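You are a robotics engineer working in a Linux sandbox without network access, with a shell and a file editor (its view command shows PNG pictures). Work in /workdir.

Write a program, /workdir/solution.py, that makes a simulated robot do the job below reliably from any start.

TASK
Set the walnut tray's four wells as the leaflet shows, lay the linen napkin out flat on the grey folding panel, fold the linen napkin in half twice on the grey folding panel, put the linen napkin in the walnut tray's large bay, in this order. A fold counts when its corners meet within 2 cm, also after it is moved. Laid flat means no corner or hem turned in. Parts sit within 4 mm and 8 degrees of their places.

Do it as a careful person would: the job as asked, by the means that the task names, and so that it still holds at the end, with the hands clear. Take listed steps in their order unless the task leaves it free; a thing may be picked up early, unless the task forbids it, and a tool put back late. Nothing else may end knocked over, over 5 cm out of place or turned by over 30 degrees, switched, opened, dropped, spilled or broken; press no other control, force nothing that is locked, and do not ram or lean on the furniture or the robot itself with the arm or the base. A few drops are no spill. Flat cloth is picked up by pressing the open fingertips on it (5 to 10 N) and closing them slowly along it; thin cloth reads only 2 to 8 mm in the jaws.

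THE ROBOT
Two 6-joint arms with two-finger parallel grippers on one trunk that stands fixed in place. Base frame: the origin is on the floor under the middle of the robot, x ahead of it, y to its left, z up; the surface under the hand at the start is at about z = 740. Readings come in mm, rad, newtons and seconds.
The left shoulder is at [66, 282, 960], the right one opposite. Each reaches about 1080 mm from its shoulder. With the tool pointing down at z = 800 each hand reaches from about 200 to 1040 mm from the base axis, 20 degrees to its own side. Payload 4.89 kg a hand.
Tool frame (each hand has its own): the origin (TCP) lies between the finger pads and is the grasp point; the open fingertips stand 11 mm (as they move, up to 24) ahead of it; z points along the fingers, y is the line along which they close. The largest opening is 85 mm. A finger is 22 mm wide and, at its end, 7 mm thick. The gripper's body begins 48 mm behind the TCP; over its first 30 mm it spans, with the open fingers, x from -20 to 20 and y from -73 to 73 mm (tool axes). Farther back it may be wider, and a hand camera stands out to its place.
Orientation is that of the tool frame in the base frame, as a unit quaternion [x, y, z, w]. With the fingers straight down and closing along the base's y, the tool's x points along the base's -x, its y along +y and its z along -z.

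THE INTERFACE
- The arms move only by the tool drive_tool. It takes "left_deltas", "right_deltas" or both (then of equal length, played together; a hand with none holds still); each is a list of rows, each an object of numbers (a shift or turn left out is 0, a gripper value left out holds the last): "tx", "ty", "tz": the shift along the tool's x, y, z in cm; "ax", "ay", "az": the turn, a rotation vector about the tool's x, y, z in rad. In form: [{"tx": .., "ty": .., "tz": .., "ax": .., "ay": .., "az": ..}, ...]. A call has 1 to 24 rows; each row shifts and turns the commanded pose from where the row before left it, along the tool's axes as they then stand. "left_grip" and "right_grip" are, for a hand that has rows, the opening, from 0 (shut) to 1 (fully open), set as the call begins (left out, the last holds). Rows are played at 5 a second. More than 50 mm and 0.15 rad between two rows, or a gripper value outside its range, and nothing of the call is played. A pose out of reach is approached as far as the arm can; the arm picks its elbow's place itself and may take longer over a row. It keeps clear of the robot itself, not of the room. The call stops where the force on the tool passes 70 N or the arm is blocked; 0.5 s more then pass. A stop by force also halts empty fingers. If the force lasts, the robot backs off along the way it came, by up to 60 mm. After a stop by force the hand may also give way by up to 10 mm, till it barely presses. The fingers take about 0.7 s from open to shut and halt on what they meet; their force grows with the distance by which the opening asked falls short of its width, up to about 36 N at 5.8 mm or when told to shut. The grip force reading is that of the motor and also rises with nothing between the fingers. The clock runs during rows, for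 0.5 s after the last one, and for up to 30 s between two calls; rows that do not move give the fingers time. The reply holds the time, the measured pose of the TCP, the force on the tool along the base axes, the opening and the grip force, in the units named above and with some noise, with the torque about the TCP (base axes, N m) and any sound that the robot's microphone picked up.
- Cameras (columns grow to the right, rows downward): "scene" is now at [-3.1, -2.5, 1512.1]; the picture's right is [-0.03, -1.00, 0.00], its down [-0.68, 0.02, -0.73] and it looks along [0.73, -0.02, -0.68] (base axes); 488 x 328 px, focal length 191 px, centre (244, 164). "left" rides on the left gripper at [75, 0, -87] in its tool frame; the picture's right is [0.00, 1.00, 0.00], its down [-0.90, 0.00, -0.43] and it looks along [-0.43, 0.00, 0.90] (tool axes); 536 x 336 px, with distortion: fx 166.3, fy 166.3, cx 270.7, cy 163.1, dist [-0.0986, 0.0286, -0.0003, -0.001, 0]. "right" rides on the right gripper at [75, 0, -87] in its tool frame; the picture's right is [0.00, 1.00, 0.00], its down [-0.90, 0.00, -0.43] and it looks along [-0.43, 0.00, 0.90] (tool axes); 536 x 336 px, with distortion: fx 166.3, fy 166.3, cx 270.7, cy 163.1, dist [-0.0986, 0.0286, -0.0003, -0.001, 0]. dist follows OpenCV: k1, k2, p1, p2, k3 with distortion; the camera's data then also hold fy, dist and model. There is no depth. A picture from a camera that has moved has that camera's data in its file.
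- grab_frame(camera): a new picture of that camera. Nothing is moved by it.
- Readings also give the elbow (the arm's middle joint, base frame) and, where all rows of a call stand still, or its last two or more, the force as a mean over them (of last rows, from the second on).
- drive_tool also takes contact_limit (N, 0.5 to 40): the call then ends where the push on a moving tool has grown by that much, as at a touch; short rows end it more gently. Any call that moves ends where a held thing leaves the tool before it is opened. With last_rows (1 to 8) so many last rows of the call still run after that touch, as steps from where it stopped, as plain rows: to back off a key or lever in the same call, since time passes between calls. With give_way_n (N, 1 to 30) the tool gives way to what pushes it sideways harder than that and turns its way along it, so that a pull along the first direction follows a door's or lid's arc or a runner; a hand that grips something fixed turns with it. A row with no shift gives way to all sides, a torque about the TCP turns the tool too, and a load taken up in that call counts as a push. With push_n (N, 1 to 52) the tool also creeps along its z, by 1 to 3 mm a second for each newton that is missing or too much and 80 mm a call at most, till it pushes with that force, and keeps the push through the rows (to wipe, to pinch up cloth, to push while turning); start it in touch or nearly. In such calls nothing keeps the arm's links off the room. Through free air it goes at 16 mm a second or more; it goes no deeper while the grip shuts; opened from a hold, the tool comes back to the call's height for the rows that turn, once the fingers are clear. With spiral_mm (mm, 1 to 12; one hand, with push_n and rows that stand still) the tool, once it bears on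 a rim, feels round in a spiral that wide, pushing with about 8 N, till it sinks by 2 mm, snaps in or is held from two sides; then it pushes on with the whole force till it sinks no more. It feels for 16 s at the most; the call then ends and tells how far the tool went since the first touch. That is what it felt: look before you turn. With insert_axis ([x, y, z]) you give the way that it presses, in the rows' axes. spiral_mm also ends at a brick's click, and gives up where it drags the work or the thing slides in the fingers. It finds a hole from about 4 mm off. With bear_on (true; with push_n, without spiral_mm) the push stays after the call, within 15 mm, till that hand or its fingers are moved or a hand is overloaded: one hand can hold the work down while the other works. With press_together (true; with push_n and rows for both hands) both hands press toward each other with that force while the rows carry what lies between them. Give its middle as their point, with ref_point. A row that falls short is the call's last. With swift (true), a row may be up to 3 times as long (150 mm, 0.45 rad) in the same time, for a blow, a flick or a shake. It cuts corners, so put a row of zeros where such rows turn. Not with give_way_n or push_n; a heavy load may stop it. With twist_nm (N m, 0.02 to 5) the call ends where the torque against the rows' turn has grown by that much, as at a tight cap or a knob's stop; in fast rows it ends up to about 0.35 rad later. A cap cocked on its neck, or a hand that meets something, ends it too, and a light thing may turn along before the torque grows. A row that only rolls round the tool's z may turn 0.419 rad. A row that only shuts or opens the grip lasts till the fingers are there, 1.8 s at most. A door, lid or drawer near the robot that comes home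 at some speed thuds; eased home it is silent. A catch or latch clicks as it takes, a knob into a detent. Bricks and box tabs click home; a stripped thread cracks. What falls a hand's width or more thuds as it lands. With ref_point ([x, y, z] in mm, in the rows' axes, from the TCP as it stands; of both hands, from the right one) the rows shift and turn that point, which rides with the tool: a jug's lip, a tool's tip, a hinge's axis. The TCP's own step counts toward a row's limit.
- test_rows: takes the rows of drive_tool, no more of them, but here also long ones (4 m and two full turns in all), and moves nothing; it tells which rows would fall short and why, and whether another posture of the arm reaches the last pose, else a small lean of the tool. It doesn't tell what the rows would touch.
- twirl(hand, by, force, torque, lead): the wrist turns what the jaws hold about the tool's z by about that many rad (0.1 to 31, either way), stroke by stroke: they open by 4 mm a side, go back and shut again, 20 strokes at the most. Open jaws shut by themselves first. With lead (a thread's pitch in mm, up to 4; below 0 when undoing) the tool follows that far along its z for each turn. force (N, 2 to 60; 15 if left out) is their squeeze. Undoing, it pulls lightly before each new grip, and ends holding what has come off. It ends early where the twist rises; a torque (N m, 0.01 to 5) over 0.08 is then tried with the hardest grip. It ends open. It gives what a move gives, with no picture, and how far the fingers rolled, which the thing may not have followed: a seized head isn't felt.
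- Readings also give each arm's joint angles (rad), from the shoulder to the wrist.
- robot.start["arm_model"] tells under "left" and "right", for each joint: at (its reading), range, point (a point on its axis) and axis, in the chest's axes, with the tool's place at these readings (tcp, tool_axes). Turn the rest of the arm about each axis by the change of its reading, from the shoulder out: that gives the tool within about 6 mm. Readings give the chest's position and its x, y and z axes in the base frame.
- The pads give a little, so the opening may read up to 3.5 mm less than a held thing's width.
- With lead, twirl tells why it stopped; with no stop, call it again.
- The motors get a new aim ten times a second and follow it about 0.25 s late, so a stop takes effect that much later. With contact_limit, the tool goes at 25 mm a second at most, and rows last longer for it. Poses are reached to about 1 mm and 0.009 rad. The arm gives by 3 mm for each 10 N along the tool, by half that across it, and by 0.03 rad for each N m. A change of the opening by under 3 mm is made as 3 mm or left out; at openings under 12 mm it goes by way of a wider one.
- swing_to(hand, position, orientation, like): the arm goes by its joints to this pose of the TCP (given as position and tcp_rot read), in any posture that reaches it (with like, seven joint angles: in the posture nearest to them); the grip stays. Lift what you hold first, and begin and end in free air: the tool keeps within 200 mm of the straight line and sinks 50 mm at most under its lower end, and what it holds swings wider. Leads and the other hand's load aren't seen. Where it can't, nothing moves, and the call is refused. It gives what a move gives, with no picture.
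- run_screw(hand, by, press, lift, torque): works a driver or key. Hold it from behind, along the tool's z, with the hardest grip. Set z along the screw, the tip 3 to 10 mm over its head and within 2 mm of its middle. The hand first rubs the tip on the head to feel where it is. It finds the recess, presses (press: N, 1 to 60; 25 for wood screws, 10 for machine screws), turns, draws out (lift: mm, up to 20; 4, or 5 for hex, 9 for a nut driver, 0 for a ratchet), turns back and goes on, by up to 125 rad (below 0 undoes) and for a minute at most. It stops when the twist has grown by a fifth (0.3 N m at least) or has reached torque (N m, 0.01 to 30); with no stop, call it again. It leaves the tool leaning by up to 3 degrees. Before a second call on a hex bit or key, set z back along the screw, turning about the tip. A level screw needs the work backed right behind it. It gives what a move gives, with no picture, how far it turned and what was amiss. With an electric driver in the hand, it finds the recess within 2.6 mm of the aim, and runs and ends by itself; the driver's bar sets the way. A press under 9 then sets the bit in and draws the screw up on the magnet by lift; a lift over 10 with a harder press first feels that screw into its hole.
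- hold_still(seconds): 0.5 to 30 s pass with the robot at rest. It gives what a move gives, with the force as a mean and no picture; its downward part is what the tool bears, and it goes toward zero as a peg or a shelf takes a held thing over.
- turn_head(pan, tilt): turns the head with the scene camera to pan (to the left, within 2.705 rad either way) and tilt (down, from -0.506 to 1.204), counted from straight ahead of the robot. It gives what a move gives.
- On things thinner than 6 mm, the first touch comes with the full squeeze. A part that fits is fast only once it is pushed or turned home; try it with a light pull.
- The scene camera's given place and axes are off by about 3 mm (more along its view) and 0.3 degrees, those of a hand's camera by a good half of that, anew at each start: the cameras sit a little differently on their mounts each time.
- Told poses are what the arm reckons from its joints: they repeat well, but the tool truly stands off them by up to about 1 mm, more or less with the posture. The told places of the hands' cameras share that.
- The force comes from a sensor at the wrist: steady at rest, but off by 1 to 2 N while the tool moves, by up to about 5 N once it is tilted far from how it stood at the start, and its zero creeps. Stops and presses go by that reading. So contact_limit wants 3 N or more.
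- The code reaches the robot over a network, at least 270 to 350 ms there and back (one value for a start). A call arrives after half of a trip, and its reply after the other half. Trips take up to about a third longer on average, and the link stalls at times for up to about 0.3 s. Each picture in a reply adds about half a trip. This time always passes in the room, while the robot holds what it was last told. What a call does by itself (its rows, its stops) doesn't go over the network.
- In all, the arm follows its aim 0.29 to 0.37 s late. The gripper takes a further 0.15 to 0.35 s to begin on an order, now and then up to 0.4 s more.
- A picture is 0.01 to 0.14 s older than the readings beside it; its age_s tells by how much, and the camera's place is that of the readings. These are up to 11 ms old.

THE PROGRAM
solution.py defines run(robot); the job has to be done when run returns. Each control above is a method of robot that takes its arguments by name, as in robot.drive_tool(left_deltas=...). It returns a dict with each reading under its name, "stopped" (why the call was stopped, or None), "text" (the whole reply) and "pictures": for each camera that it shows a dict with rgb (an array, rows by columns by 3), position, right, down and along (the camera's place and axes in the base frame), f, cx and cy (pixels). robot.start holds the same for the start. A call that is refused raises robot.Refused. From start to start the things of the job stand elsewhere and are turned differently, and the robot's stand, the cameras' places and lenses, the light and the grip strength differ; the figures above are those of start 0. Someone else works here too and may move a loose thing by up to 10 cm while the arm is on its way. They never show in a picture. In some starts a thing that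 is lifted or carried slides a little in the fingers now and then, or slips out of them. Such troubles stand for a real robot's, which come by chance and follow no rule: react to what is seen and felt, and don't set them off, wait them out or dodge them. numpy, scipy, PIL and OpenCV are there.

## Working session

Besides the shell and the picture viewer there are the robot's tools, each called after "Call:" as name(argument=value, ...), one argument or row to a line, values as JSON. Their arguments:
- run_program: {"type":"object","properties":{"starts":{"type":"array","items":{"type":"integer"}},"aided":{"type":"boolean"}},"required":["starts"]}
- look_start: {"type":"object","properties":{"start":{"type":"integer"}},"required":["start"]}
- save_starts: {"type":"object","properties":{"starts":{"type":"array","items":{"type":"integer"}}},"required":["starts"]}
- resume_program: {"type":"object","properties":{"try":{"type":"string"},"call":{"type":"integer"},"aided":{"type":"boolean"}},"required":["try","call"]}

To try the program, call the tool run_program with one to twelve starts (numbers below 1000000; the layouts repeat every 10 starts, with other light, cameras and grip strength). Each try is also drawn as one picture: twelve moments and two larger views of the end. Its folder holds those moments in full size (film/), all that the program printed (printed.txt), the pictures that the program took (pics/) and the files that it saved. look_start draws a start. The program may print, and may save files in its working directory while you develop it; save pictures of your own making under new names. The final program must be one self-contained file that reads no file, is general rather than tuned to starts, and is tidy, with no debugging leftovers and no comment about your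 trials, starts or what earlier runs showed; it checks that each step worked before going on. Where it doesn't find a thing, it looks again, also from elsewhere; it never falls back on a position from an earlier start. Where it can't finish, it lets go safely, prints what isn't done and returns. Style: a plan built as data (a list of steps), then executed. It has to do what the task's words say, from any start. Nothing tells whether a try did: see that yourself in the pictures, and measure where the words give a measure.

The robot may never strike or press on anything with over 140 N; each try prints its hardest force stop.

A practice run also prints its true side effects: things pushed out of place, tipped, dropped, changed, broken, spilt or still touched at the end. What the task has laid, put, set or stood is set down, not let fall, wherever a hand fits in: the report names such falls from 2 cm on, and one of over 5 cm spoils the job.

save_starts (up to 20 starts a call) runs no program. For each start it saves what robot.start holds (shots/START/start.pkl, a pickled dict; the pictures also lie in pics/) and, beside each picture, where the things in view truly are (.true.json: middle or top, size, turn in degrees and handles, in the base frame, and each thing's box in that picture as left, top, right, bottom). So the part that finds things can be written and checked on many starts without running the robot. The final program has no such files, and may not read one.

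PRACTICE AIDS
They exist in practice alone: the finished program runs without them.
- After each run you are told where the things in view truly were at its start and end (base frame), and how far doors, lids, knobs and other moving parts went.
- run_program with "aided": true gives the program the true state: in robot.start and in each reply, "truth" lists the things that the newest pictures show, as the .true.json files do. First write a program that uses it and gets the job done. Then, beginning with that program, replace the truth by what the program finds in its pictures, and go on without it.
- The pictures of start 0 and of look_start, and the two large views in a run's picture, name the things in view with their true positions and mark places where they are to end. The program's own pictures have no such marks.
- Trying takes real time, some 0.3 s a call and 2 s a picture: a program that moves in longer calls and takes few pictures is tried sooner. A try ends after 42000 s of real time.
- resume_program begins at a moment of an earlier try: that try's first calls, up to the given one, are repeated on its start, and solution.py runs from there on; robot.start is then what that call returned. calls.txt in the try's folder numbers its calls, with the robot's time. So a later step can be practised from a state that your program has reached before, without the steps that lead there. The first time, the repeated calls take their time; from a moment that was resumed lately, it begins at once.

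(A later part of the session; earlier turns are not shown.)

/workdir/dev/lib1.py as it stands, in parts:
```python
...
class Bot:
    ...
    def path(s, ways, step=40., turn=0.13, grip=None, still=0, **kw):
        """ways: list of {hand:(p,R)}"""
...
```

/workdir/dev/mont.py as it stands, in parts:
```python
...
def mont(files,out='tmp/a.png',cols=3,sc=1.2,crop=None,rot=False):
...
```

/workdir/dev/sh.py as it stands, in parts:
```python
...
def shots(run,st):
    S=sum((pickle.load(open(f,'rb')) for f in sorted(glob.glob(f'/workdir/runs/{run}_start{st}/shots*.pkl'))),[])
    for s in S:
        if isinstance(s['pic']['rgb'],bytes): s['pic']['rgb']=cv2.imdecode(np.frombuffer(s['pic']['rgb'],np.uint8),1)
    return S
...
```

```bash
cd /workdir && ls runs | tail -15 && ls runs/062_start701 && tail -40 runs/062_start701/log.txt | cut -c1-220
```

```text
061_start782
061_start784
061_start785
062_start647
062_start659
062_start695
062_start697
062_start701
062_start703
062_start760
062_start769
062_start774
062_start781
062_start784
062_start785
calls.txt
film
film.png
log.txt
pics
printed.txt
shots0.pkl
solution.py
3    pic#0 left overviews
6    pic#1 right overviews
8    pic#2 right overviews
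8 find_tray -> (840.9 -445.1 -48.0)
12    pic#3 right survey
18    pic#4 right survey
18 mount_error -> (-2.8 0.5 3.1)
18 best_rim_hold -> ((836.7 -284.2 773.0) ((-0.7 -0.7 0.0) (-0.7 0.7 0.0) (0.0 0.0 -1.0)))
24    pic#5 right slide_tray
39    pic#6 right overviews
39 find_tray -> (848.0 -530.8 -47.3)
43    pic#7 right look_at_wells
43 slide_tray -> None
46    pic#8 left sight
46 sight left espr -> ((783.9 299.2) 740.5 False)
48    pic#9 left pick_up
58       try (55.2 19.2) 55.2 (18.6 19.5 18.6)
59 pick_up left espr -> (left espr 44.1 0.0 0.0) (55.2 19.3 85.2 0.0)
      z 8 11 15 29 44 44 44 44 44 44 44 44 29 20 20 19 16 16 16 16
62    STOP stopped in row 9 (left hand): the held thing left the tool; the commanded pose is now the 
66 carry False 50.4 0.2
71    pic#10 left sight
75    pic#11 left overviews
80    pic#12 right overviews
84    pic#13 left overviews
89    pic#14 right overviews
96    pic#15 left overviews
99    pic#16 right overviews
103    pic#17 left overviews
107    pic#18 right overviews
```

```bash
cd /workdir && wc -l src/* && cat src/c_serve.py
```

```text
  287 src/a_core.py
  372 src/b_see.py
  461 src/c_serve.py
  475 src/d_napkin.py
   48 src/e_main.py
 1643 total


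# ---------------------------------------------------------------- the table as last seen

SURVEY_SPOTS = {LEFT: [(705.0, 200.0), (700.0, 400.0), (700.0, 0.0), (850.0, 300.0)],
                RIGHT: [(750.0, -440.0), (700.0, -150.0), (700.0, -650.0), (850.0, -350.0)]}


def other(hand):
    return LEFT if hand == RIGHT else RIGHT


class Table:
    """What is known of the things on the table."""

    def __init__(self, rig):
        self.rig = rig
        self.panel = self.slate = self.edge = self.tray = self.napkin = None
        self.tray_slid_by = np.zeros(2)
        self.places = {}
        self.served = []

    def overviews(self, *hands):
        """Views from high above, one place after the other."""
        for spots in zip(*(SURVEY_SPOTS[hand] for hand in hands)):
            for hand, xy in zip(hands, spots):
                self.make_way(hand, xy)
                yield self.rig.look_down(hand, np.array(xy), 1135.0)

    def make_way(self, hand, xy):
        if gap(self.rig.pose(other(hand)).at, xy) < 450.0:
            self.rig.rest(other(hand))

    def note(self, view):
        """Take down the loose desserts and the napkin that an overview shows."""
        for dessert in DESSERTS:
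            xy = None if dessert in self.served else spot(view, dessert)
            if xy is not None and gap(xy, view.origin) < 420.0:
                self.places[dessert] = xy
        cloth = find_cloth(view, *WORKTOP, TABLE + 8.0)
        if cloth is not None and cloth.area > (self.napkin.area if self.napkin else 0.12 * NAPKIN ** 2):
            self.napkin = cloth

    def seek(self, dessert):
        self.places.pop(dessert, None)
        for view in self.overviews(LEFT, RIGHT):
            self.note(view)
            if dessert in self.places:
                return
        raise Trouble(f"the {dessert.name} is nowhere seen standing")

    def seek_napkin(self):
        self.napkin = None
        for view in self.overviews(LEFT, RIGHT):
            self.note(view)
            if self.napkin is not None:
                return
        raise Trouble("the napkin is nowhere seen")

    def seek_tray(self):
        for view in self.overviews(RIGHT):
            tray = find_tray(view, like=self.tray if self.served else None)
            if tray is not None and tray.outline_fit(view, 3.0) > 0.2:
                self.set_tray(tray)
                return
        raise Trouble("the tray is nowhere seen")

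    def set_tray(self, tray):
        for dessert in self.served:
            self.places[dessert] = tray.place(self.tray.local(self.places[dessert]))
        self.tray = tray

    def free_wells(self, *beside):
        taken = [*(self.places[dessert] for dessert in self.served), *beside]
        return [well for well, xy in enumerate(self.tray.place(Tray.WELLS)) if all(gap(xy, t) > 45.0 for t in taken)]

    def look_at_wells(self):
        xy = self.tray.place(Tray.WELLS.mean(axis=0))
        self.make_way(RIGHT, xy)
        self.set_tray(self.tray.fitted(self.rig.look_down(RIGHT, xy, 935.0, yaw=0.0), self.free_wells()))

    def obstacles(self, beside=None):
        """Rows of x, y, radius and top for what stands on the table."""
        rows = [(*xy, 8.0, TABLE + 25.0) for xy in self.napkin.outline[::12]] if self.napkin else []
        for dessert, xy in self.places.items():
            if dessert is not beside:
                stacked = dessert in self.served and dessert is RASPBERRY
                rows.append((*xy, dessert.width / 2 + 1.0, Tray.FLOOR + dessert.height * (2 if stacked else 1)))
        return np.array(rows).reshape(-1, 4)

    def tray_reach(self):
        """The y of the tray's leftmost corner."""
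        return self.tray.corners()[:, 1].max()


def survey(table):
    """Find the panel, the slate, the tray and the desserts, and how the right hand's camera sits on its mount."""
    rig, views = table.rig, []
    rig.travel({hand: vantage(hand, np.array(SURVEY_SPOTS[hand][0]), 1135.0) for hand in HANDS})
    for view in table.overviews(LEFT, RIGHT):
        views.append(view)
        table.note(view)
        table.panel = find_panel(views)
        if len(views) > 1 and table.panel is not None and len(table.places) == len(DESSERTS):
            break
    if table.panel is None:
        raise Trouble("the panel is nowhere seen")
    table.slate = find_slate(views[0], table.panel)
    table.seek_tray()
    shots = []
    for yaw in (85.0, -85.0):
        rig.travel({RIGHT: vantage(RIGHT, table.tray.place(Tray.WELLS.mean(axis=0)), 935.0, yaw)}, clear=845.0)
        shots.append((rig.picture(RIGHT), rig.pose(RIGHT)))
    error = mount_error(shots, table.tray)
    if np.linalg.norm(error) < 10.0:
        rig.mount_error[RIGHT] = error
    table.set_tray(table.tray.fitted(View(shots[-1][0], shots[-1][1].axes @ rig.mount_error[RIGHT]), range(4)))


# ---------------------------------------------------------------- room for the napkin

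PANEL_MARGIN, TRAY_MARGIN = 12.0, 22.0
TRAY_MAY_SHIFT = 42.0


def rim_hold(tray, uv, yaw, lean):
    axes = tool_axes(tray.turn + yaw, lean)
    tips = point(tray.place(uv), Tray.FLOOR + 2.0 + 11.0 * abs(axes[2, 0]))
    return Pose(tips - finger_length(10.0) * axes[:, 2], axes)


def best_rim_hold(table, shift):
    """The hold on the rim that leaves the hand room and leads the tray by that shift with the least twist."""
    tray, obstacles, options = table.tray, table.obstacles(), []
    holds = [((side * 123.0, v), yaw) for side in (-1, 1) for v in range(-50, 126, 25) for yaw in (90, -90)]
    holds += [((u, 149.0), yaw) for u in range(-100, 101, 25) for yaw in (0, 180)]
    for (uv, yaw), lean in itertools.product(holds, range(-24, 25, 8)):
        xy, pose = tray.place(uv), rim_hold(tray, uv, yaw, lean)
        hand_radius = 10.0 + (obstacles[:, 3] - Tray.RIM) * (1.3 + abs(lean) / 20.0)
        roomy = np.all(np.linalg.norm(obstacles[:, :2] - xy, axis=1) > obstacles[:, 2] + hand_radius)
        if roomy and pose.at[0] < FARTHEST and can_hold(RIGHT, pose) and can_hold(RIGHT, shifted(pose, shift)):
            options.append((abs(across(xy - tray[:2]) @ unit(shift)) + 2.0 * abs(lean), pose))
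    if not options:
        raise Trouble("the tray's rim is out of reach")
    return min(options, key=lambda option: option[0])[1]


def slide_tray(table, shift):
    """Lead the tray by its rim, and see where that has brought it."""
    rig, before, taken = table.rig, table.tray, False
    hold = best_rim_hold(table, shift)
    table.make_way(RIGHT, hold.at)
    rig.travel({RIGHT: raised(hold, 20.0)}, clear=845.0, grip=26.0)
    if before.shows_in(rig.view(RIGHT)) and not rig.move(RIGHT, hold, step=8.0, contact_limit=8.0):
        rig.stay([RIGHT], 4, grip=0.0)
        taken = rig.opening(RIGHT) > 5.0
        if taken:
            rig.move(RIGHT, shifted(hold, shift), step=5.0, contact_limit=30.0)
        rig.stay([RIGHT], 1, grip=26.0)
    table.seek_tray()
    table.look_at_wells()
    if taken:
        table.tray_slid_by += np.subtract(table.tray[:2], before[:2])


def make_room(table):
    """Slide the tray aside where it lies on the part of the panel that the napkin needs."""
    for _ in range(4):
        lacking = PANEL_MARGIN + NAPKIN + TRAY_MARGIN - (table.panel[1][1] - table.tray_reach())
        if lacking < 8.0:
            return
        slide_tray(table, np.array([0.0, -lacking]))
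    raise Trouble("the tray stays in the napkin's way")


def put_tray_back(table):
    """Undo the tray's shift, unless it was a small one."""
    for _ in range(4):
        if np.linalg.norm(table.tray_slid_by) < TRAY_MAY_SHIFT:
            return
        slide_tray(table, -table.tray_slid_by)
    raise Trouble("the tray stays out of its place")


# ---------------------------------------------------------------- the desserts

Sighting = namedtuple("Sighting", "xy foot askew")
Held = namedtuple("Held", "hand dessert height yaw lean")
Seat = namedtuple("Seat", "offset slant")


def hold_pose(dessert, xy, foot, yaw, lean):
    """The pose in which the hand holds a dessert that stands at xy with its foot at that height."""
    axes = tool_axes(yaw, lean)
    lowest = finger_length(dessert.width) * -axes[2, 2] + 11.0 * abs(axes[2, 0])
    return Pose(point(xy, foot + dessert.tips + lowest), axes)


def clearance(xy, yaw, reach, obstacles):
    """The room between each obstacle and fingers that stand out by reach to both sides of xy."""
    side, apart = across(toward(yaw)), obstacles[:, :2] - xy
    beside = apart - np.clip(apart @ side, -reach, reach)[:, None] * side
    return np.linalg.norm(beside, axis=1) - obstacles[:, 2] - 13.0


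def roomiest_yaw(table, hand, dessert, xy, lean, liked):
    """The yaw near the liked one in which the open fingers have room round the dessert, or None."""
    obstacles = table.obstacles(beside=dessert)
    scores = {yaw: np.min(clearance(xy, yaw, dessert.width / 2 + 22.0, obstacles), initial=20.0)
              - 0.04 * abs(wrapped(yaw - liked))
              for yaw in liked + np.arange(-180.0, 180.0, 10.0)
              if can_hold(hand, hold_pose(dessert, xy, TABLE, yaw, lean))}
    return max(scores, key=scores.get, default=None)


def well_approach(tray, dessert, well):
    """The yaw and lean for setting a dessert into a well, the fingers as near crosswise to the row as can be."""
    options = [(2.0 * abs(lean) + abs(skew) + 0.02 * abs(wrapped(yaw)), wrapped(yaw), lean)
               for way, skew, lean in itertools.product((0, 180), range(-45, 46, 15), range(-28, 29, 4))
               for yaw in [tray.turn + way + skew]
               if can_hold(RIGHT, hold_pose(dessert, tray.place(Tray.WELLS[well]), Tray.FLOOR, yaw, lean))]
    if not options:
        raise Trouble("the well is out of reach")
    return min(options)[1:]


def sight(table, hand, dessert, yaw):
    """Look at a dessert from straight above. None if it is gone from there or the hand is too short."""
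    for _ in range(3):
        table.make_way(hand, table.places[dessert])
        view = table.rig.look_down(hand, table.places[dessert], 935.0, yaw)
        xy = spot(view, dessert, near=table.places[dessert])
        if xy is None:
            table.seek(dessert)
            return None
        table.places[dessert] = xy
        if gap(xy, view.origin) < 18.0:
            if np.all(abs(table.tray.local(xy)) < Tray.HALF + dessert.width / 2):
                foot, askew = Tray.FLOOR + 2.0, True
                if PISTACHIO in table.served and gap(xy, table.places[PISTACHIO]) < 25.0:
                    foot = Tray.FLOOR + PISTACHIO.height
            else:
                share = slate_share(view, xy, dessert, table.panel)
                foot, askew = TABLE + 5.0 * min(share / 0.6, 1.0), 0.1 < share < 0.4
            table.places[dessert] = middle(view, dessert, xy, foot)
            return Sighting(table.places[dessert], foot, askew)
    return None


def pick_up(table, hand, dessert, seen, yaw, lean, seen_twice):
    """Close the fingers gently round the dessert. None if it is missed, or if a last look shows it elsewhere."""
    rig, pose = table.rig, hold_pose(dessert, seen.xy, seen.foot, yaw, lean)
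    over = raised(pose, dessert.height - dessert.tips + 10.0)
    rig.travel({hand: over}, clear=848.0, grip=dessert.width + 20.0)
    xy = spot(rig.view(hand), dessert, seen.foot, near=seen.xy)
    if xy is not None and gap(xy, seen.xy) > 15.0 and not seen_twice:
        table.places[dessert] = xy
        return None
    if not rig.move(hand, pose, step=8.0, contact_limit=6.0):
        for grip in dessert.grips:
            for opening in (dessert.grips[0] + 4.0, grip):
                rig.stay([hand], 1, grip=opening)
            if sum(rig.squeezes(hand, 3)) / 3 >= dessert.hold:
                break
        if rig.grips(hand):
            return Held(hand, dessert, rig.pose(hand).at[2] - seen.foot, yaw, lean)
    rig.stay([hand], 2, grip=dessert.width + 20.0)
    rig.move(hand, over, step=20.0)
    return None


def free_heights(slate, dessert, places):
    """How high the foot of a dessert is carried over free ground.

    On the way onto the slate it keeps rising, so that one that has sunk in the fingers does not push the slate along.
    """
    if slate is None:
        return np.full(len(places), TABLE + 17.0)
    onto = [cv2.pointPolygonTest(slate, tuple(map(float, xy)), True) + dessert.width / 2 for xy in places]
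    heights = np.interp(onto, (-24.0, 24.0), (TABLE + 9.0, SLATE + 16.0))
    return np.where(np.arange(len(places)) < np.argmax(heights), heights, np.maximum(heights, TABLE + 17.0))


def carrying_heights(table, dessert, places, yaws):
    """How high the foot of a dessert is carried along a route.

    It keeps low over free ground, so that it cannot slide far in the fingers, and clears all else by more than that.
    """
    obstacles, heights = table.obstacles(beside=dessert), []
    for xy, yaw, free in zip(places, yaws, free_heights(table.slate, dessert, places)):
        touched = ((clearance(xy, yaw, dessert.width / 2 + 12.0, obstacles) < 4.0)
                   | (np.linalg.norm(obstacles[:, :2] - xy, axis=1) < obstacles[:, 2] + dessert.width / 2 + 7.0))
        over_tray = np.all(abs(table.tray.local(xy)) < Tray.HALF + 50.0)
        heights.append(np.max(obstacles[touched, 3] + 20.0, initial=Tray.RIM + 20.0 if over_tray else free))
    steps = abs(np.subtract.outer(range(len(places)), range(len(places))))
    return np.max(ndimage.maximum_filter1d(heights, 3, mode="nearest") - 15.0 * steps, axis=1)


def carry(table, held, goal, yaw):
    """Carry a dessert to goal, turning it to yaw, by the straight or bowed route on which it stays lowest."""
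    rig, hand = table.rig, held.hand
    start = rig.pose(hand)
    rolls = [posture(hand, pose)[1] for pose in (start, Pose(point(goal, start.at[2]), tool_axes(yaw, held.lean)))]
    turn = wrapped(yaw - held.yaw)
    turn -= 360.0 * round((turn - rolls[1] + rolls[0]) / 360.0)
    shares = np.linspace(0.0, 1.0, 2 + int(max(gap(start.at, goal) / 20.0, abs(turn) / 8.0)))
    way, yaws = goal - start.at[:2], held.yaw + shares * turn
    bounds = np.array([start.at[:2], goal, table.panel[0], table.panel[1] - (150.0, 0.0)])
    routes = []
    for bow in np.linspace(-0.35, 0.35, 15):
        places = start.at[:2] + np.outer(shares, way) + np.outer(bow * np.sin(math.pi * shares), across(way))
        places = np.clip(places, bounds.min(axis=0), bounds.max(axis=0))
        heights = carrying_heights(table, held.dessert, places, yaws)
        poses = [Pose(point(xy, z + held.height), tool_axes(angle, held.lean))
                 for xy, z, angle in zip(places, heights, yaws)]
        routes.append((sum(not reaches(hand, pose) for pose in poses), heights.mean() + 15.0 * abs(bow), poses))
    stop = rig.move(hand, *min(routes, key=lambda route: route[:2])[2], step=32.0, holds=lambda: rig.grips(hand))
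    table.places[held.dessert] = rig.pose(hand).at[:2]
    return None if stop else held._replace(yaw=yaw)


def let_go(table, hand, dessert):
    rig = table.rig
    rig.stay([hand], 2, grip=dessert.width + 12.0)
    rig.move(hand, at_height(rig.pose(hand), max(rig.pose(hand).at[2], 848.0)), step=25.0)


def set_down(table, held, xy, foot):
    """Lower a dessert till it stands and let go. Gives by how much it came to rest too high."""
    rig, hand = table.rig, held.hand
    pose = Pose(point(xy, foot + held.height), tool_axes(held.yaw, held.lean))
    deepest = -6.0 if rig.squeeze(hand) > 10.0 else 0.3
    for height, step in ((12.0, 15.0), (7.0, 3.0), (deepest, 1.2)):
        if rig.move(hand, raised(pose, height), step=step, contact_limit=3.5, holds=lambda: rig.grips(hand)):
            break
    too_high = rig.pose(hand).at[2] - pose.at[2]
    table.places[held.dessert] = np.array(xy)
    let_go(table, hand, held.dessert)
    return too_high


def free_spot(table, hand, dessert):
    """A clear place on the panel that both hands reach."""
    spots = [np.array([x, table.panel[1][1] - inset]) for x in (740.0, 680.0, 780.0) for inset in range(80, 300, 40)]
    obstacles = table.obstacles(beside=dessert)

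    def worth(xy):
        room = np.min(np.linalg.norm(obstacles[:, :2] - xy, axis=1) - obstacles[:, 2], initial=90.0)
        return min(room, np.max(abs(table.tray.local(xy)) - Tray.HALF)) - 0.05 * abs(xy[1] + 50.0)
    return max((xy for xy in spots if can_hold(hand, hold_pose(dessert, xy, TABLE, 0.0, 0.0))), key=worth)


def to_panel(table, held):
    """Stand a held dessert upright on the panel."""
    xy = free_spot(table, held.hand, held.dessert)
    table.make_way(held.hand, xy)
    fits = [yaw for yaw in (held.yaw, 0.0) if can_hold(held.hand, hold_pose(held.dessert, xy, TABLE, yaw, held.lean))]
    carried = carry(table, held, xy, fits[0] if fits else 0.0)
    if carried:
        set_down(table, carried, xy, TABLE)
    else:
        let_go(table, held.hand, held.dessert)


def to_well(table, held, well, foot, yaw):
    """Set a held dessert into a well. Gives by how much it came to rest too high, or None if it did not get there."""
    xy, side = table.tray.place(Tray.WELLS[well]), across(toward(table.tray.turn))
    ways_in = [way for way in (xy + 70.0 * side, xy - 70.0 * side)
               if can_hold(RIGHT, hold_pose(held.dessert, way, foot, yaw, held.lean))]
    way_in = min(ways_in, key=lambda way: gap(way, table.places[held.dessert]), default=xy)
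    carried = carry(table, held, way_in, yaw)
    if carried and not table.tray.shows_in(table.rig.view(RIGHT)):
        to_panel(table, carried)
        table.seek_tray()
        table.look_at_wells()
        return None
    carried = carried and carry(table, carried, xy, yaw)
    if not carried:
        let_go(table, RIGHT, held.dessert)
        return None
    return set_down(table, carried, xy, foot)


def look_into_well(table, dessert, well, foot):
    """How far the dessert is seen to stand off the middle of its well and, for the cake, how it leans."""
    yaw, _ = well_approach(table.tray, dessert, well)
    view = table.rig.look_down(RIGHT, table.tray.place(Tray.WELLS[well]), 935.0, yaw)
    if not table.tray.shows_in(view):
        table.seek_tray()
        view = table.rig.look_down(RIGHT, table.tray.place(Tray.WELLS[well]), 935.0, yaw)
    xy = spot(view, dessert, foot, near=table.places[dessert])
    if xy is None:
        return Seat(math.inf, np.zeros(2))
    table.set_tray(table.tray.fitted(view, table.free_wells(xy)))
    top = table.places[dessert] = middle(view, dessert, xy, foot)
    slant = cake_slant(view, top, foot) if dessert is CAKE else np.zeros(2)
    return Seat(gap(top, table.tray.place(Tray.WELLS[well])), slant)


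def settle(table, dessert, well, foot):
    """How far a dessert ends off its well's middle. If its foot has caught on the edge, it is led the way it leans."""
    seat = look_into_well(table, dessert, well, foot)
    for allowed in (0.95, 1.15):
        if seat.offset > 6.0 or np.linalg.norm(seat.slant) < allowed:
            break
        caught = Sighting(table.tray.place(Tray.WELLS[well]), foot + 2.0, True)
        if pick_up(table, RIGHT, dessert, caught, *well_approach(table.tray, dessert, well), seen_twice=True):
            table.rig.move(RIGHT, shifted(table.rig.pose(RIGHT), 3.5 * unit(seat.slant)), step=1.0)
            let_go(table, RIGHT, dessert)
        seat = look_into_well(table, dessert, well, foot)
    return seat.offset if np.linalg.norm(seat.slant) < 1.5 else math.inf


def footing(on):
    return Tray.FLOOR + (on.height if on else 0.0)


def serve(table, dessert, well, on=None):
    """Set a dessert into a well, or on the dessert in it. Where it cannot go straight, it goes by way of the panel."""
    doubts, seen = 0, None
    for _ in range(14):
        if dessert not in table.places:
            table.seek(dessert)
        yaw, lean = well_approach(table.tray, dessert, well)
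        xy = table.places[dessert]
        direct = can_hold(RIGHT, hold_pose(dessert, xy + 25.0 * unit(xy - SHOULDER[RIGHT][:2]), TABLE, 0.0, 0.0))
        hand = RIGHT if direct or xy[1] < -150.0 else LEFT
        liked = yaw if hand == RIGHT else 0.0
        before, seen = seen, sight(table, hand, dessert, liked)
        if seen is None:
            continue
        straight = hand == RIGHT and not seen.askew
        for grip_lean in ([lean] if straight else []) + [0.0, 8.0, 16.0, 24.0]:
            grip_yaw = roomiest_yaw(table, hand, dessert, seen.xy, grip_lean, liked)
            if grip_yaw is not None:
                break
        else:
            raise Trouble(f"the {dessert.name} is out of reach")
        held = pick_up(table, hand, dessert, seen, grip_yaw, grip_lean, before and gap(before.xy, seen.xy) < 4.0)
        if held and not (straight and grip_lean == lean):
            to_panel(table, held)
            if seen.foot > Tray.FLOOR:
                table.look_at_wells()
        elif held:
            too_high = to_well(table, held, well, footing(on), yaw)
            offset = math.inf if too_high is None else settle(table, dessert, well, footing(on))
            if offset < max(dessert.play, 2.8):
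                doubts += 1
                if too_high < 2.5 and offset < dessert.play or doubts > 2:
                    table.served.append(dessert)
                    return
    raise Trouble(f"the {dessert.name} does not sit in its place")


def look_over_wells(table, setting):
    """See that the uppermost dessert of each well still sits in its place, and set it anew if not."""
    table.rig.rest(LEFT)
    for dessert, well, on in {place[1]: place for place in setting}.values():
        if all(look_into_well(table, dessert, well, footing(on)).offset > 4.0 for _ in range(2)):
            table.served.remove(dessert)
            serve(table, dessert, well, on)
```

```bash
cd /workdir && cat src/a_core.py && cat dev/sh.py dev/mont.py
```

```text
"""Plate a cafe gourmand: desserts into the tray's wells, then a twice-folded napkin into its bay.

Lengths are in mm, angles in degrees, all in the robot's base frame.
"""
import contextlib
import itertools
import math
from collections import namedtuple

import cv2
import numpy as np
from scipy import ndimage, optimize
from scipy.spatial.transform import Rotation

LEFT, RIGHT = HANDS = ("left", "right")
TABLE = 740.0
SLATE = TABLE + 5.0
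UP = np.array([0.0, 0.0, 1.0])
FULLY_OPEN = 85.0
LIGHTEST_HOLD = 0.35
FARTHEST = 1000.0
CAMERA_ON_TOOL = np.array([75.0, 0.0, -87.0])
GRIPPER_COLOUR = np.array([1.01, 1.0, 1.04])
SHOULDER = {LEFT: np.array([60.0, 420.0, 960.0]), RIGHT: np.array([60.0, -420.0, 960.0])}
REST = {LEFT: (600.0, 400.0, 980.0), RIGHT: (600.0, -480.0, 980.0)}


class Trouble(Exception):
    """A step did not work."""


# ---------------------------------------------------------------- geometry

Pose = namedtuple("Pose", "at axes")


def unit(v):
    return np.asarray(v, float) / np.linalg.norm(v)


def heading(v):
    return math.degrees(math.atan2(v[1], v[0]))


def toward(angle):
    return np.array([math.cos(math.radians(angle)), math.sin(math.radians(angle))])


def across(v):
    """The vector a quarter turn to the left of v."""
    return np.array([-v[1], v[0]])


def wrapped(angle):
    return (angle + 180.0) % 360.0 - 180.0


def gap(a, b):
    return float(np.linalg.norm(np.asarray(a, float)[:2] - np.asarray(b, float)[:2]))


def point(xy, z):
    """Points with the x and y of xy at the height z."""
    xy = np.asarray(xy, float)[..., :2]
    return np.concatenate([xy, np.broadcast_to(z, xy.shape[:-1])[..., None]], -1)


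def tipped(axes, lean, to):
    """These tool axes with the fingers leaning by that much more toward the heading to."""
    return Rotation.from_rotvec(point(-across(toward(to)), 0.0) * math.radians(lean)).as_matrix() @ axes


def tool_axes(yaw, lean=0.0):
    """Fingers down and leaning toward yaw, the camera on the opposite side."""
    return tipped(Rotation.from_euler("z", yaw, degrees=True).as_matrix() @ np.diag([-1.0, 1.0, -1.0]), lean, yaw)


def finger_length(opening):
    """How far the fingertips stand ahead of the TCP."""
    return 24.0 - 13.0 * (opening / FULLY_OPEN) ** 2.6


def posture(hand, pose):
    """The span from shoulder to wrist and the roll of the last joint that a pose asks for."""
    along = pose.axes[:, 2]
    wrist = pose.at - 242.0 * along - SHOULDER[hand]
    swing = math.degrees(math.asin(min(1.0, 134.0 / math.hypot(wrist[0], wrist[1]))))
    side = point(across(toward(heading(wrist) + (swing if hand == LEFT else -swing))), 0.0)
    link = unit(np.cross(along, side))
    ahead = -pose.axes[:, 0]
    roll = math.degrees(math.atan2(np.cross(link, ahead) @ -along, link @ ahead))
    return float(np.linalg.norm(wrist - side * (wrist @ side) - 100.0 * link)), roll


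def reaches(hand, pose, span_limit=798.0):
    span, roll = posture(hand, pose)
    return span < span_limit and abs(roll) < 160.0


def can_hold(hand, pose):
    return reaches(hand, pose) and reaches(hand, raised(pose, 75.0))


def vantage(hand, xy, z, yaw=None):
    """A pose with the camera over xy, or short of it where the arm does not reach.

    The hand faces ahead; given a yaw, it faces as near to that as lets it reach.
    """
    inward = unit(SHOULDER[hand][:2] - xy[:2])
    yaws = [0.0] if yaw is None else [yaw + turn for turn in sorted(range(-170, 181, 10), key=abs)]
    for short, axes in itertools.product(np.arange(0.0, 600.0, 15.0), map(tool_axes, yaws)):
        pose = Pose(point(xy[:2] + short * inward, z) - axes @ CAMERA_ON_TOOL, axes)
        if reaches(hand, pose) and pose.at[0] < FARTHEST:
            return pose
    raise Trouble("no place to look from")


def raised(pose, by):
    return Pose(pose.at + by * UP, pose.axes)


def shifted(pose, by):
    return Pose(pose.at + point(by, 0.0), pose.axes)


def advanced(pose, by):
    return Pose(pose.at + by * pose.axes[:, 2], pose.axes)


def at_height(pose, z):
    return Pose(point(pose.at, z), pose.axes)


# ---------------------------------------------------------------- the robot

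def white_balanced(rgb):
    """A hand camera's picture without its colour cast, judged by the gripper's body at the lower edge."""
    middle = rgb.shape[1] // 2
    body = rgb[-45:-5, middle - 28:middle + 28].mean(axis=(0, 1)) / GRIPPER_COLOUR
    return rgb * np.clip((body[1] / body) ** 0.8, 0.8, 1.25).astype(np.float32)


class View:
    """One picture with the camera that took it."""

    def __init__(self, picture, shift=(0.0, 0.0, 0.0)):
        self.rgb = white_balanced(np.asarray(picture["rgb"], np.float32))
        self.origin = np.array(picture["position"], float) + shift
        self.axes = np.array([picture["right"], picture["down"], picture["along"]], float)
        self.focal = np.array([picture["f"], picture.get("fy") or picture["f"]])
        self.centre = np.array([picture["cx"], picture["cy"]], float)
        self.dist = np.zeros(5) if picture.get("dist") is None else np.array(picture["dist"], float)

    def pixels(self, points):
        local = (np.asarray(points, float) - self.origin) @ self.axes.T
        x, y = np.moveaxis(local[..., :2] / np.maximum(local[..., 2:], 1e-3), -1, 0)
        r2 = np.minimum(x * x + y * y, 25.0)
        k1, k2, p1, p2, k3 = self.dist
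        radial = 1 + r2 * (k1 + r2 * (k2 + r2 * k3))
        bent = np.stack([x * radial + 2 * p1 * x * y + p2 * (r2 + 2 * x * x),
                         y * radial + 2 * p2 * x * y + p1 * (r2 + 2 * y * y)], -1)
        return bent * self.focal + self.centre


class Rig:
    """The two arms and their cameras."""

    def __init__(self, robot):
        self.robot = robot
        self.readings = robot.start
        self.mount_error = {hand: np.zeros(3) for hand in HANDS}

    def pose(self, hand):
        return Pose(np.array(self.readings[hand + "_position"], float),
                    Rotation.from_quat(self.readings[hand + "_tcp_rot"]).as_matrix())

    def poses(self, hands):
        return {hand: self.pose(hand) for hand in hands}

    def opening(self, hand):
        return self.readings[hand + "_opening"]

    def squeeze(self, hand):
        return self.readings[hand + "_gripper_force"]

    def squeezes(self, hand, count):
        """Fresh readings of the grip force. A light one flutters, so that a single reading tells little."""
        for _ in range(count):
            self.stay([hand], 1)
            yield self.squeeze(hand)

    def grips(self, hand):
        return any(force > LIGHTEST_HOLD for force in self.squeezes(hand, 4))

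    def force(self, hand):
        return np.array(self.readings[hand + "_contact_force"], float)

    def _play(self, rows, grip, how):
        """Play rows for one or both hands; gives the reason for a stop, or None."""
        count = len(next(iter(rows.values())))
        for first in range(0, count, 24):
            call = {hand + "_deltas": rows[hand][first:first + 24] for hand in rows}
            if grip is not None and first == 0:
                call.update({hand + "_grip": min(grip / FULLY_OPEN, 1.0) for hand in rows})
            self.readings = self.robot.drive_tool(**call, **how)
            if self.readings["stopped"]:
                return self.readings["stopped"]
        return None

    @staticmethod
    def _turn(hand, start, end):
        """The turn between two poses, the way round that keeps the last joint within its range."""
        turn = Rotation.from_matrix(start.axes.T @ end.axes).as_rotvec()
        if abs(posture(hand, end)[1] - posture(hand, start)[1] + math.degrees(turn[2])) > 180.0:
            turn = turn - 2 * math.pi * unit(turn)
        return turn

    def _waypoints(self, stations, step):
        """Straight lines from where the hands are through the stations, cut into rows."""
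        points = [self.poses(stations[0])]
        for station in stations:
            here = points[-1]
            turns = {hand: self._turn(hand, here[hand], station[hand]) for hand in here}
            count = math.ceil(max(max(np.linalg.norm(station[hand].at - here[hand].at) / step,
                                      np.linalg.norm(turns[hand]) / 0.145, 1.0) for hand in here))
            points += [{hand: Pose(at + share * (station[hand].at - at),
                                   axes @ Rotation.from_rotvec(share * turns[hand]).as_matrix())
                        for hand, (at, axes) in here.items()} for share in np.arange(1, count + 1) / count]
        return points

    @staticmethod
    def _row(start, end):
        turn = Rotation.from_matrix(start.axes.T @ end.axes).as_rotvec()
        values = [*(start.axes.T @ (end.at - start.at) / 10.0), *turn]
        return dict(zip(("tx", "ty", "tz", "ax", "ay", "az"), map(float, values)))

    def follow(self, stations, step=45.0, grip=None, settle=0, holds=lambda: True, **how):
        """Go through stations, each a {hand: pose}, in rows of at most step mm. Gives the reason for a stop, or None.

        The robot also stops when something merely brushes off the fingers; the move then goes on if holds() says so.
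        """
        for _ in range(5):
            points = self._waypoints(stations, step)
            rows = {hand: [self._row(a[hand], b[hand]) for a, b in zip(points, points[1:])] + [{}] * settle
                    for hand in points[0]}
            stop = self._play(rows, grip, how)
            if not stop or "left the tool" not in stop or not holds():
                break
            off = [sum(np.linalg.norm(list(self._row(self.pose(hand), pose).values()) * np.repeat([1.0, 10.0], 3))
                       for hand, pose in there.items()) for there in points[:-1]]
            stations, step = points[int(np.argmin(off)) + 1:], step + 0.1
        return stop

    def move(self, hand, *poses, **how):
        return self.follow([{hand: pose} for pose in poses], **how)

    def stay(self, hands, rows, grip=None, **how):
        return self._play({hand: [{}] * rows for hand in hands}, grip, how)

    def travel(self, goals, clear=880.0, **how):
        """Take empty hands to {hand: pose}, crossing no lower than the height clear."""
        def lifted(poses):
            return {hand: at_height(pose, max(pose.at[2], clear)) for hand, pose in poses.items()}
        here = self.poses(goals)
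        if min(pose.at[2] for pose in here.values()) < clear - 30.0:
            self.follow([lifted(here)])
        low = min(pose.at[2] for pose in goals.values()) < clear
        stop = self.follow([lifted(goals), goals] if low else [goals], **how)
        if stop:
            raise Trouble(f"the arm was stopped on its way: {stop}")

    def rest(self, *hands):
        away = {hand: Pose(np.array(REST[hand]), tool_axes(0.0)) for hand in hands
                if np.linalg.norm(self.pose(hand).at - REST[hand]) > 20.0}
        if away:
            self.travel(away, grip=FULLY_OPEN)

    def picture(self, hand):
        return self.robot.grab_frame(camera=hand)["pictures"][hand]

    def view(self, hand):
        return View(self.picture(hand), self.pose(hand).axes @ self.mount_error[hand])

    def look_down(self, hand, xy, z, yaw=None):
        """Bring the hand's camera to the height z over xy, or as near to that as it gets, and take a view."""
        self.travel({hand: vantage(hand, xy, z, yaw)}, clear=min(z - 90.0, 880.0), grip=FULLY_OPEN)
        return self.view(hand)
import glob,pickle,cv2,numpy as np
def shots(run,st):
    S=sum((pickle.load(open(f,'rb')) for f in sorted(glob.glob(f'/workdir/runs/{run}_start{st}/shots*.pkl'))),[])
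    for s in S:
        if isinstance(s['pic']['rgb'],bytes): s['pic']['rgb']=cv2.imdecode(np.frombuffer(s['pic']['rgb'],np.uint8),1)
    return S
def starts(run): return sorted(int(d.split('start')[1]) for d in glob.glob(f'/workdir/runs/{run}_start*'))
import sys,cv2,numpy as np,os
def mont(files,out='tmp/a.png',cols=3,sc=1.2,crop=None,rot=False):
    ims=[]
    for f in files:
        im=cv2.imread(f) if isinstance(f,str) else f
        if crop: im=im[crop[1]:crop[3],crop[0]:crop[2]]
        if rot: im=im[::-1,::-1]
        im=cv2.resize(im,None,fx=sc,fy=sc,interpolation=cv2.INTER_CUBIC if sc>=1 else cv2.INTER_AREA)
        if isinstance(f,str): cv2.putText(im,os.path.basename(f)[:-4],(5,18),0,.6,(0,255,0),2)
        ims.append(im)
    H=max(i.shape[0] for i in ims);W=max(i.shape[1] for i in ims)
    ims=[cv2.copyMakeBorder(i,0,H-i.shape[0],0,W-i.shape[1],0) for i in ims]
    while len(ims)%cols: ims.append(ims[0]*0)
    cv2.imwrite(out,np.vstack([np.hstack(ims[i:i+cols]) for i in range(0,len(ims),cols)]))
if __name__=='__main__':
    import argparse
    a=argparse.ArgumentParser();a.add_argument('files',nargs='+');a.add_argument('-o',default='tmp/a.png');a.add_argument('-c',type=int,default=3);a.add_argument('-s',type=float,default=1.2);a.add_argument('--crop',type=int,nargs=4);a.add_argument('--rot',action='store_true')
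    a=a.parse_args();mont(a.files,a.o,a.c,a.s,a.crop,a.rot)
```

View /workdir/runs/062_start701/film.png

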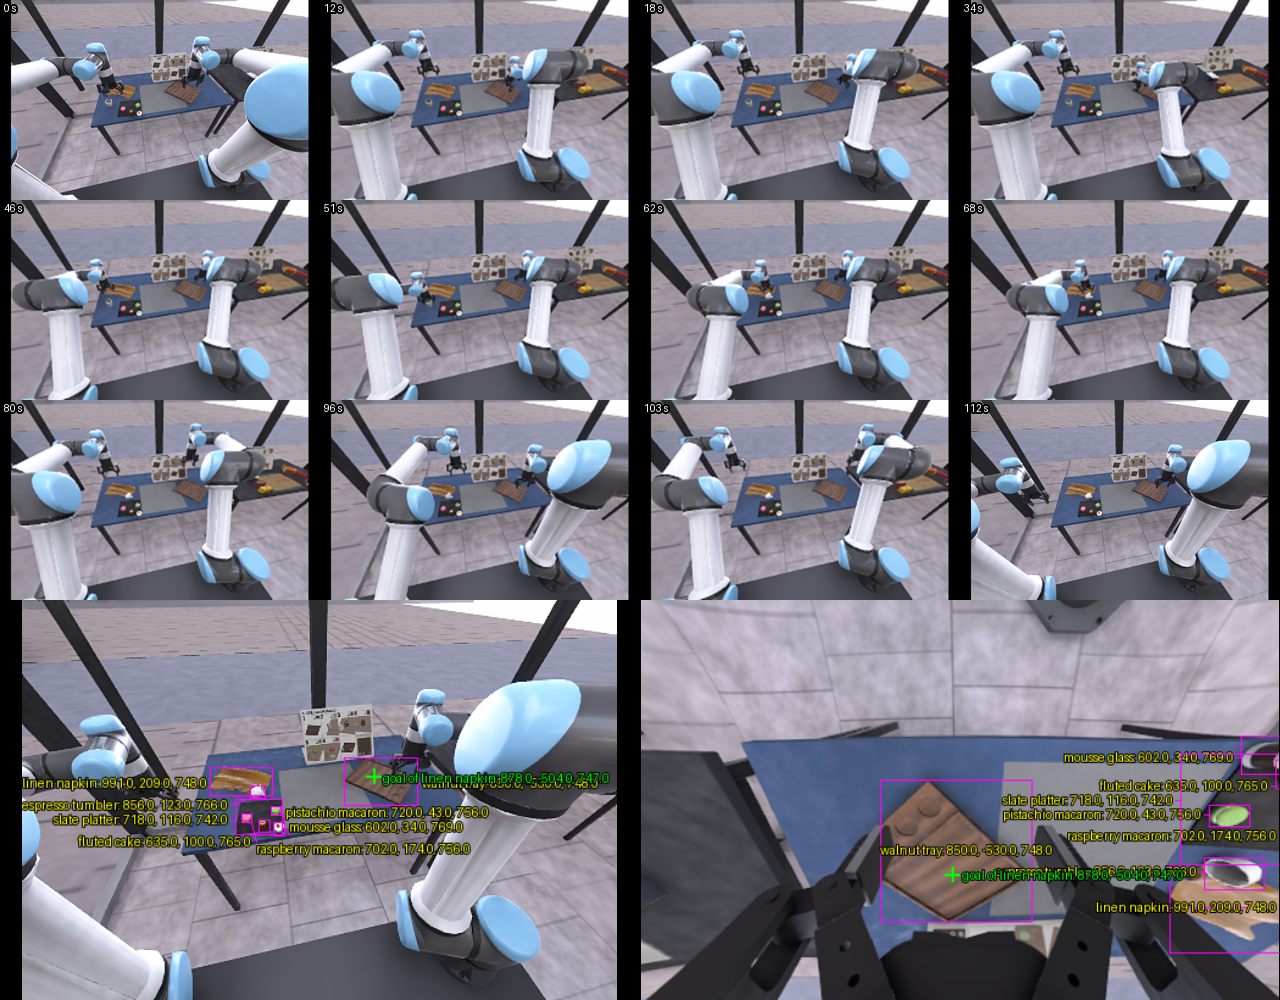

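```bash
cd /workdir && grep -n "" runs/062_start701/calls.txt | sed -n 30,60p | cut -c1-260
```

```text
30:30 55.4 s drive_tool
31:31 56.7 s drive_tool
32:32 57.9 s drive_tool
33:33 59.0 s drive_tool
34:34 61.7 s drive_tool
35:35 62.9 s drive_tool
36:36 64.0 s drive_tool
37:37 65.1 s drive_tool
38:38 66.2 s drive_tool
39:39 68.4 s drive_tool
40:40 69.5 s drive_tool
41:41 71.2 s drive_tool
42:42 71.6 s grab_frame
43:43 73.0 s drive_tool
44:44 75.0 s drive_tool
45:45 75.4 s grab_frame
46:46 78.2 s drive_tool
47:47 80.3 s drive_tool
48:48 80.7 s grab_frame
49:49 84.3 s drive_tool
50:50 84.7 s grab_frame
51:51 88.6 s drive_tool
52:52 89.0 s grab_frame
53:53 93.3 s drive_tool
54:54 96.0 s drive_tool
55:55 96.4 s grab_frame
56:56 99.2 s drive_tool
57:57 99.5 s grab_frame
58:58 102.9 s drive_tool
59:59 103.3 s grab_frame
60:60 107.2 s drive_tool
```

```bash
cd /workdir && python3 -c "
import sys; sys.path.insert(0,'dev')
from sh import *; from mont import mont
S=shots('062',701)
mont([np.ascontiguousarray(S[i]['pic']['rgb'][...,::-1]) for i in (0,8,10,11)],cols=2,sc=1.3)
"
```

```text
(no output)
```

View /workdir/tmp/a.png

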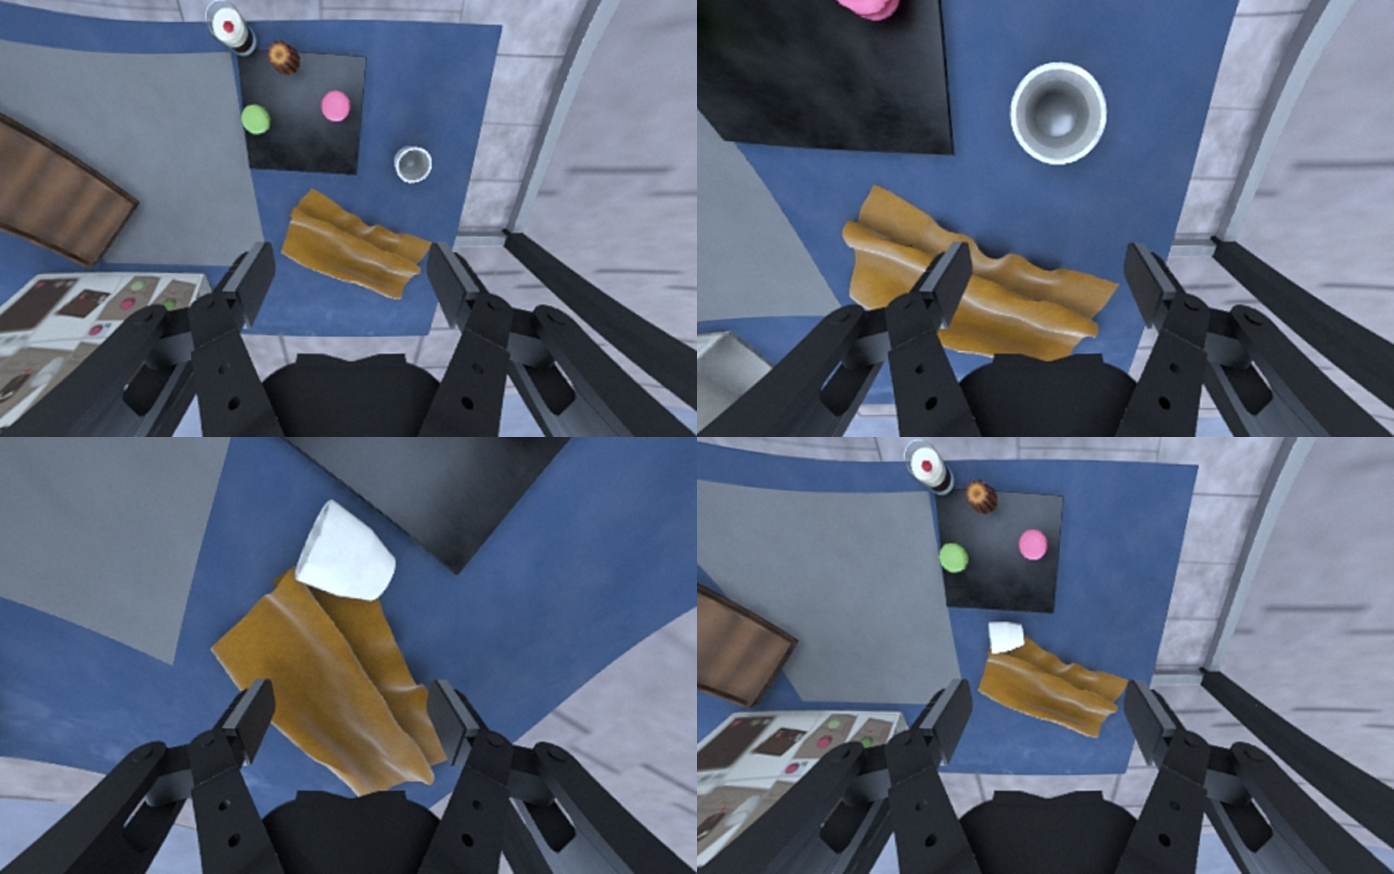

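```bash
cd /workdir && tail -75 runs/062_start785/log.txt | cut -c1-170
```

```text
603    pic#59 left overviews
606    pic#60 right overviews
606 sight right flut -> None
610    pic#61 right sight
613    pic#62 left overviews
617    pic#63 right overviews
620    pic#64 left overviews
624    pic#65 right overviews
624 sight right flut -> None
629    pic#66 right sight
632    pic#67 left overviews
636    pic#68 right overviews
640    pic#69 left overviews
644    pic#70 right overviews
644 sight right flut -> None
648    pic#71 right sight
652    pic#72 left overviews
655    pic#73 right overviews
659    pic#74 left overviews
663    pic#75 right overviews
663 sight right flut -> None
667    pic#76 right sight
670    pic#77 left overviews
673    pic#78 right overviews
677    pic#79 left overviews
680    pic#80 right overviews
680 sight right flut -> None
685    pic#81 right sight
688    pic#82 left overviews
692    pic#83 right overviews
696    pic#84 left overviews
700    pic#85 right overviews
700 sight right flut -> None
704    pic#86 right sight
707    pic#87 left overviews
711    pic#88 right overviews
715    pic#89 left overviews
718    pic#90 right overviews
718 sight right flut -> None
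721    pic#91 right sight
725    pic#92 left overviews
728    pic#93 right overviews
732    pic#94 left overviews
736    pic#95 right overviews
736 sight right flut -> None
740    pic#96 right sight
743    pic#97 left overviews
748    pic#98 right overviews
752    pic#99 left overviews
755    pic#100 right overviews
755 sight right flut -> None
758    pic#101 right sight
761    pic#102 left overviews
765    pic#103 right overviews
767    pic#104 left overviews
770    pic#105 right overviews
770 sight right flut -> None
774    pic#106 right sight
777    pic#107 left overviews
781    pic#108 right overviews
784    pic#109 left overviews
788    pic#110 right overviews
788 sight right flut -> None
793    pic#111 right sight
796    pic#112 left overviews
799    pic#113 right overviews
802    pic#114 left overviews
806    pic#115 right overviews
806 sight right flut -> None
810    pic#116 right sight
814    pic#117 left overviews
818    pic#118 right overviews
821    pic#119 left overviews
824    pic#120 right overviews
824 sight right flut -> None
```

```bash
cd /workdir && for d in runs/062_start*; do echo "== $d $(tail -1 $d/log.txt | cut -c1-60)"; grep -B2 -A1 "left the tool" $d/log.txt | grep -v "^--" | cut -c1-110 | grep -B3 "carry False" | grep -v "^--" ; done | cut -c1-110 | head -150
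```

```text
== runs/062_start647 920 look_into_well rasp -> (0.9 (0.0 0.0))
== runs/062_start659 930 look_into_well rasp -> (1.2 (0.0 0.0))
== runs/062_start695 994 look_into_well rasp -> (0.7 (0.0 0.0))
== runs/062_start697 874 look_into_well rasp -> (1.0 (0.0 0.0))
== runs/062_start701 107    pic#18 right overviews
59 pick_up left espr -> (left espr 44.1 0.0 0.0) (55.2 19.3 85.2 0.0)
      z 8 11 15 29 44 44 44 44 44 44 44 44 29 20 20 19 16 16 16 16
62    STOP stopped in row 9 (left hand): the held thing left the tool; the commanded pose is now the 
66 carry False 50.4 0.2
== runs/062_start703 935 look_into_well rasp -> (1.2 (0.0 0.0))
== runs/062_start760 926 look_into_well rasp -> (0.5 (0.0 0.0))
== runs/062_start769 883 look_into_well rasp -> (0.5 (0.0 0.0))
== runs/062_start774 1041 look_into_well rasp -> (0.4 (0.0 0.0))
== runs/062_start781 754 look_into_well rasp -> (1.1 (0.0 0.0))
== runs/062_start784 892 look_into_well rasp -> (1.9 (0.0 0.0))
== runs/062_start785 824 sight right flut -> None
```

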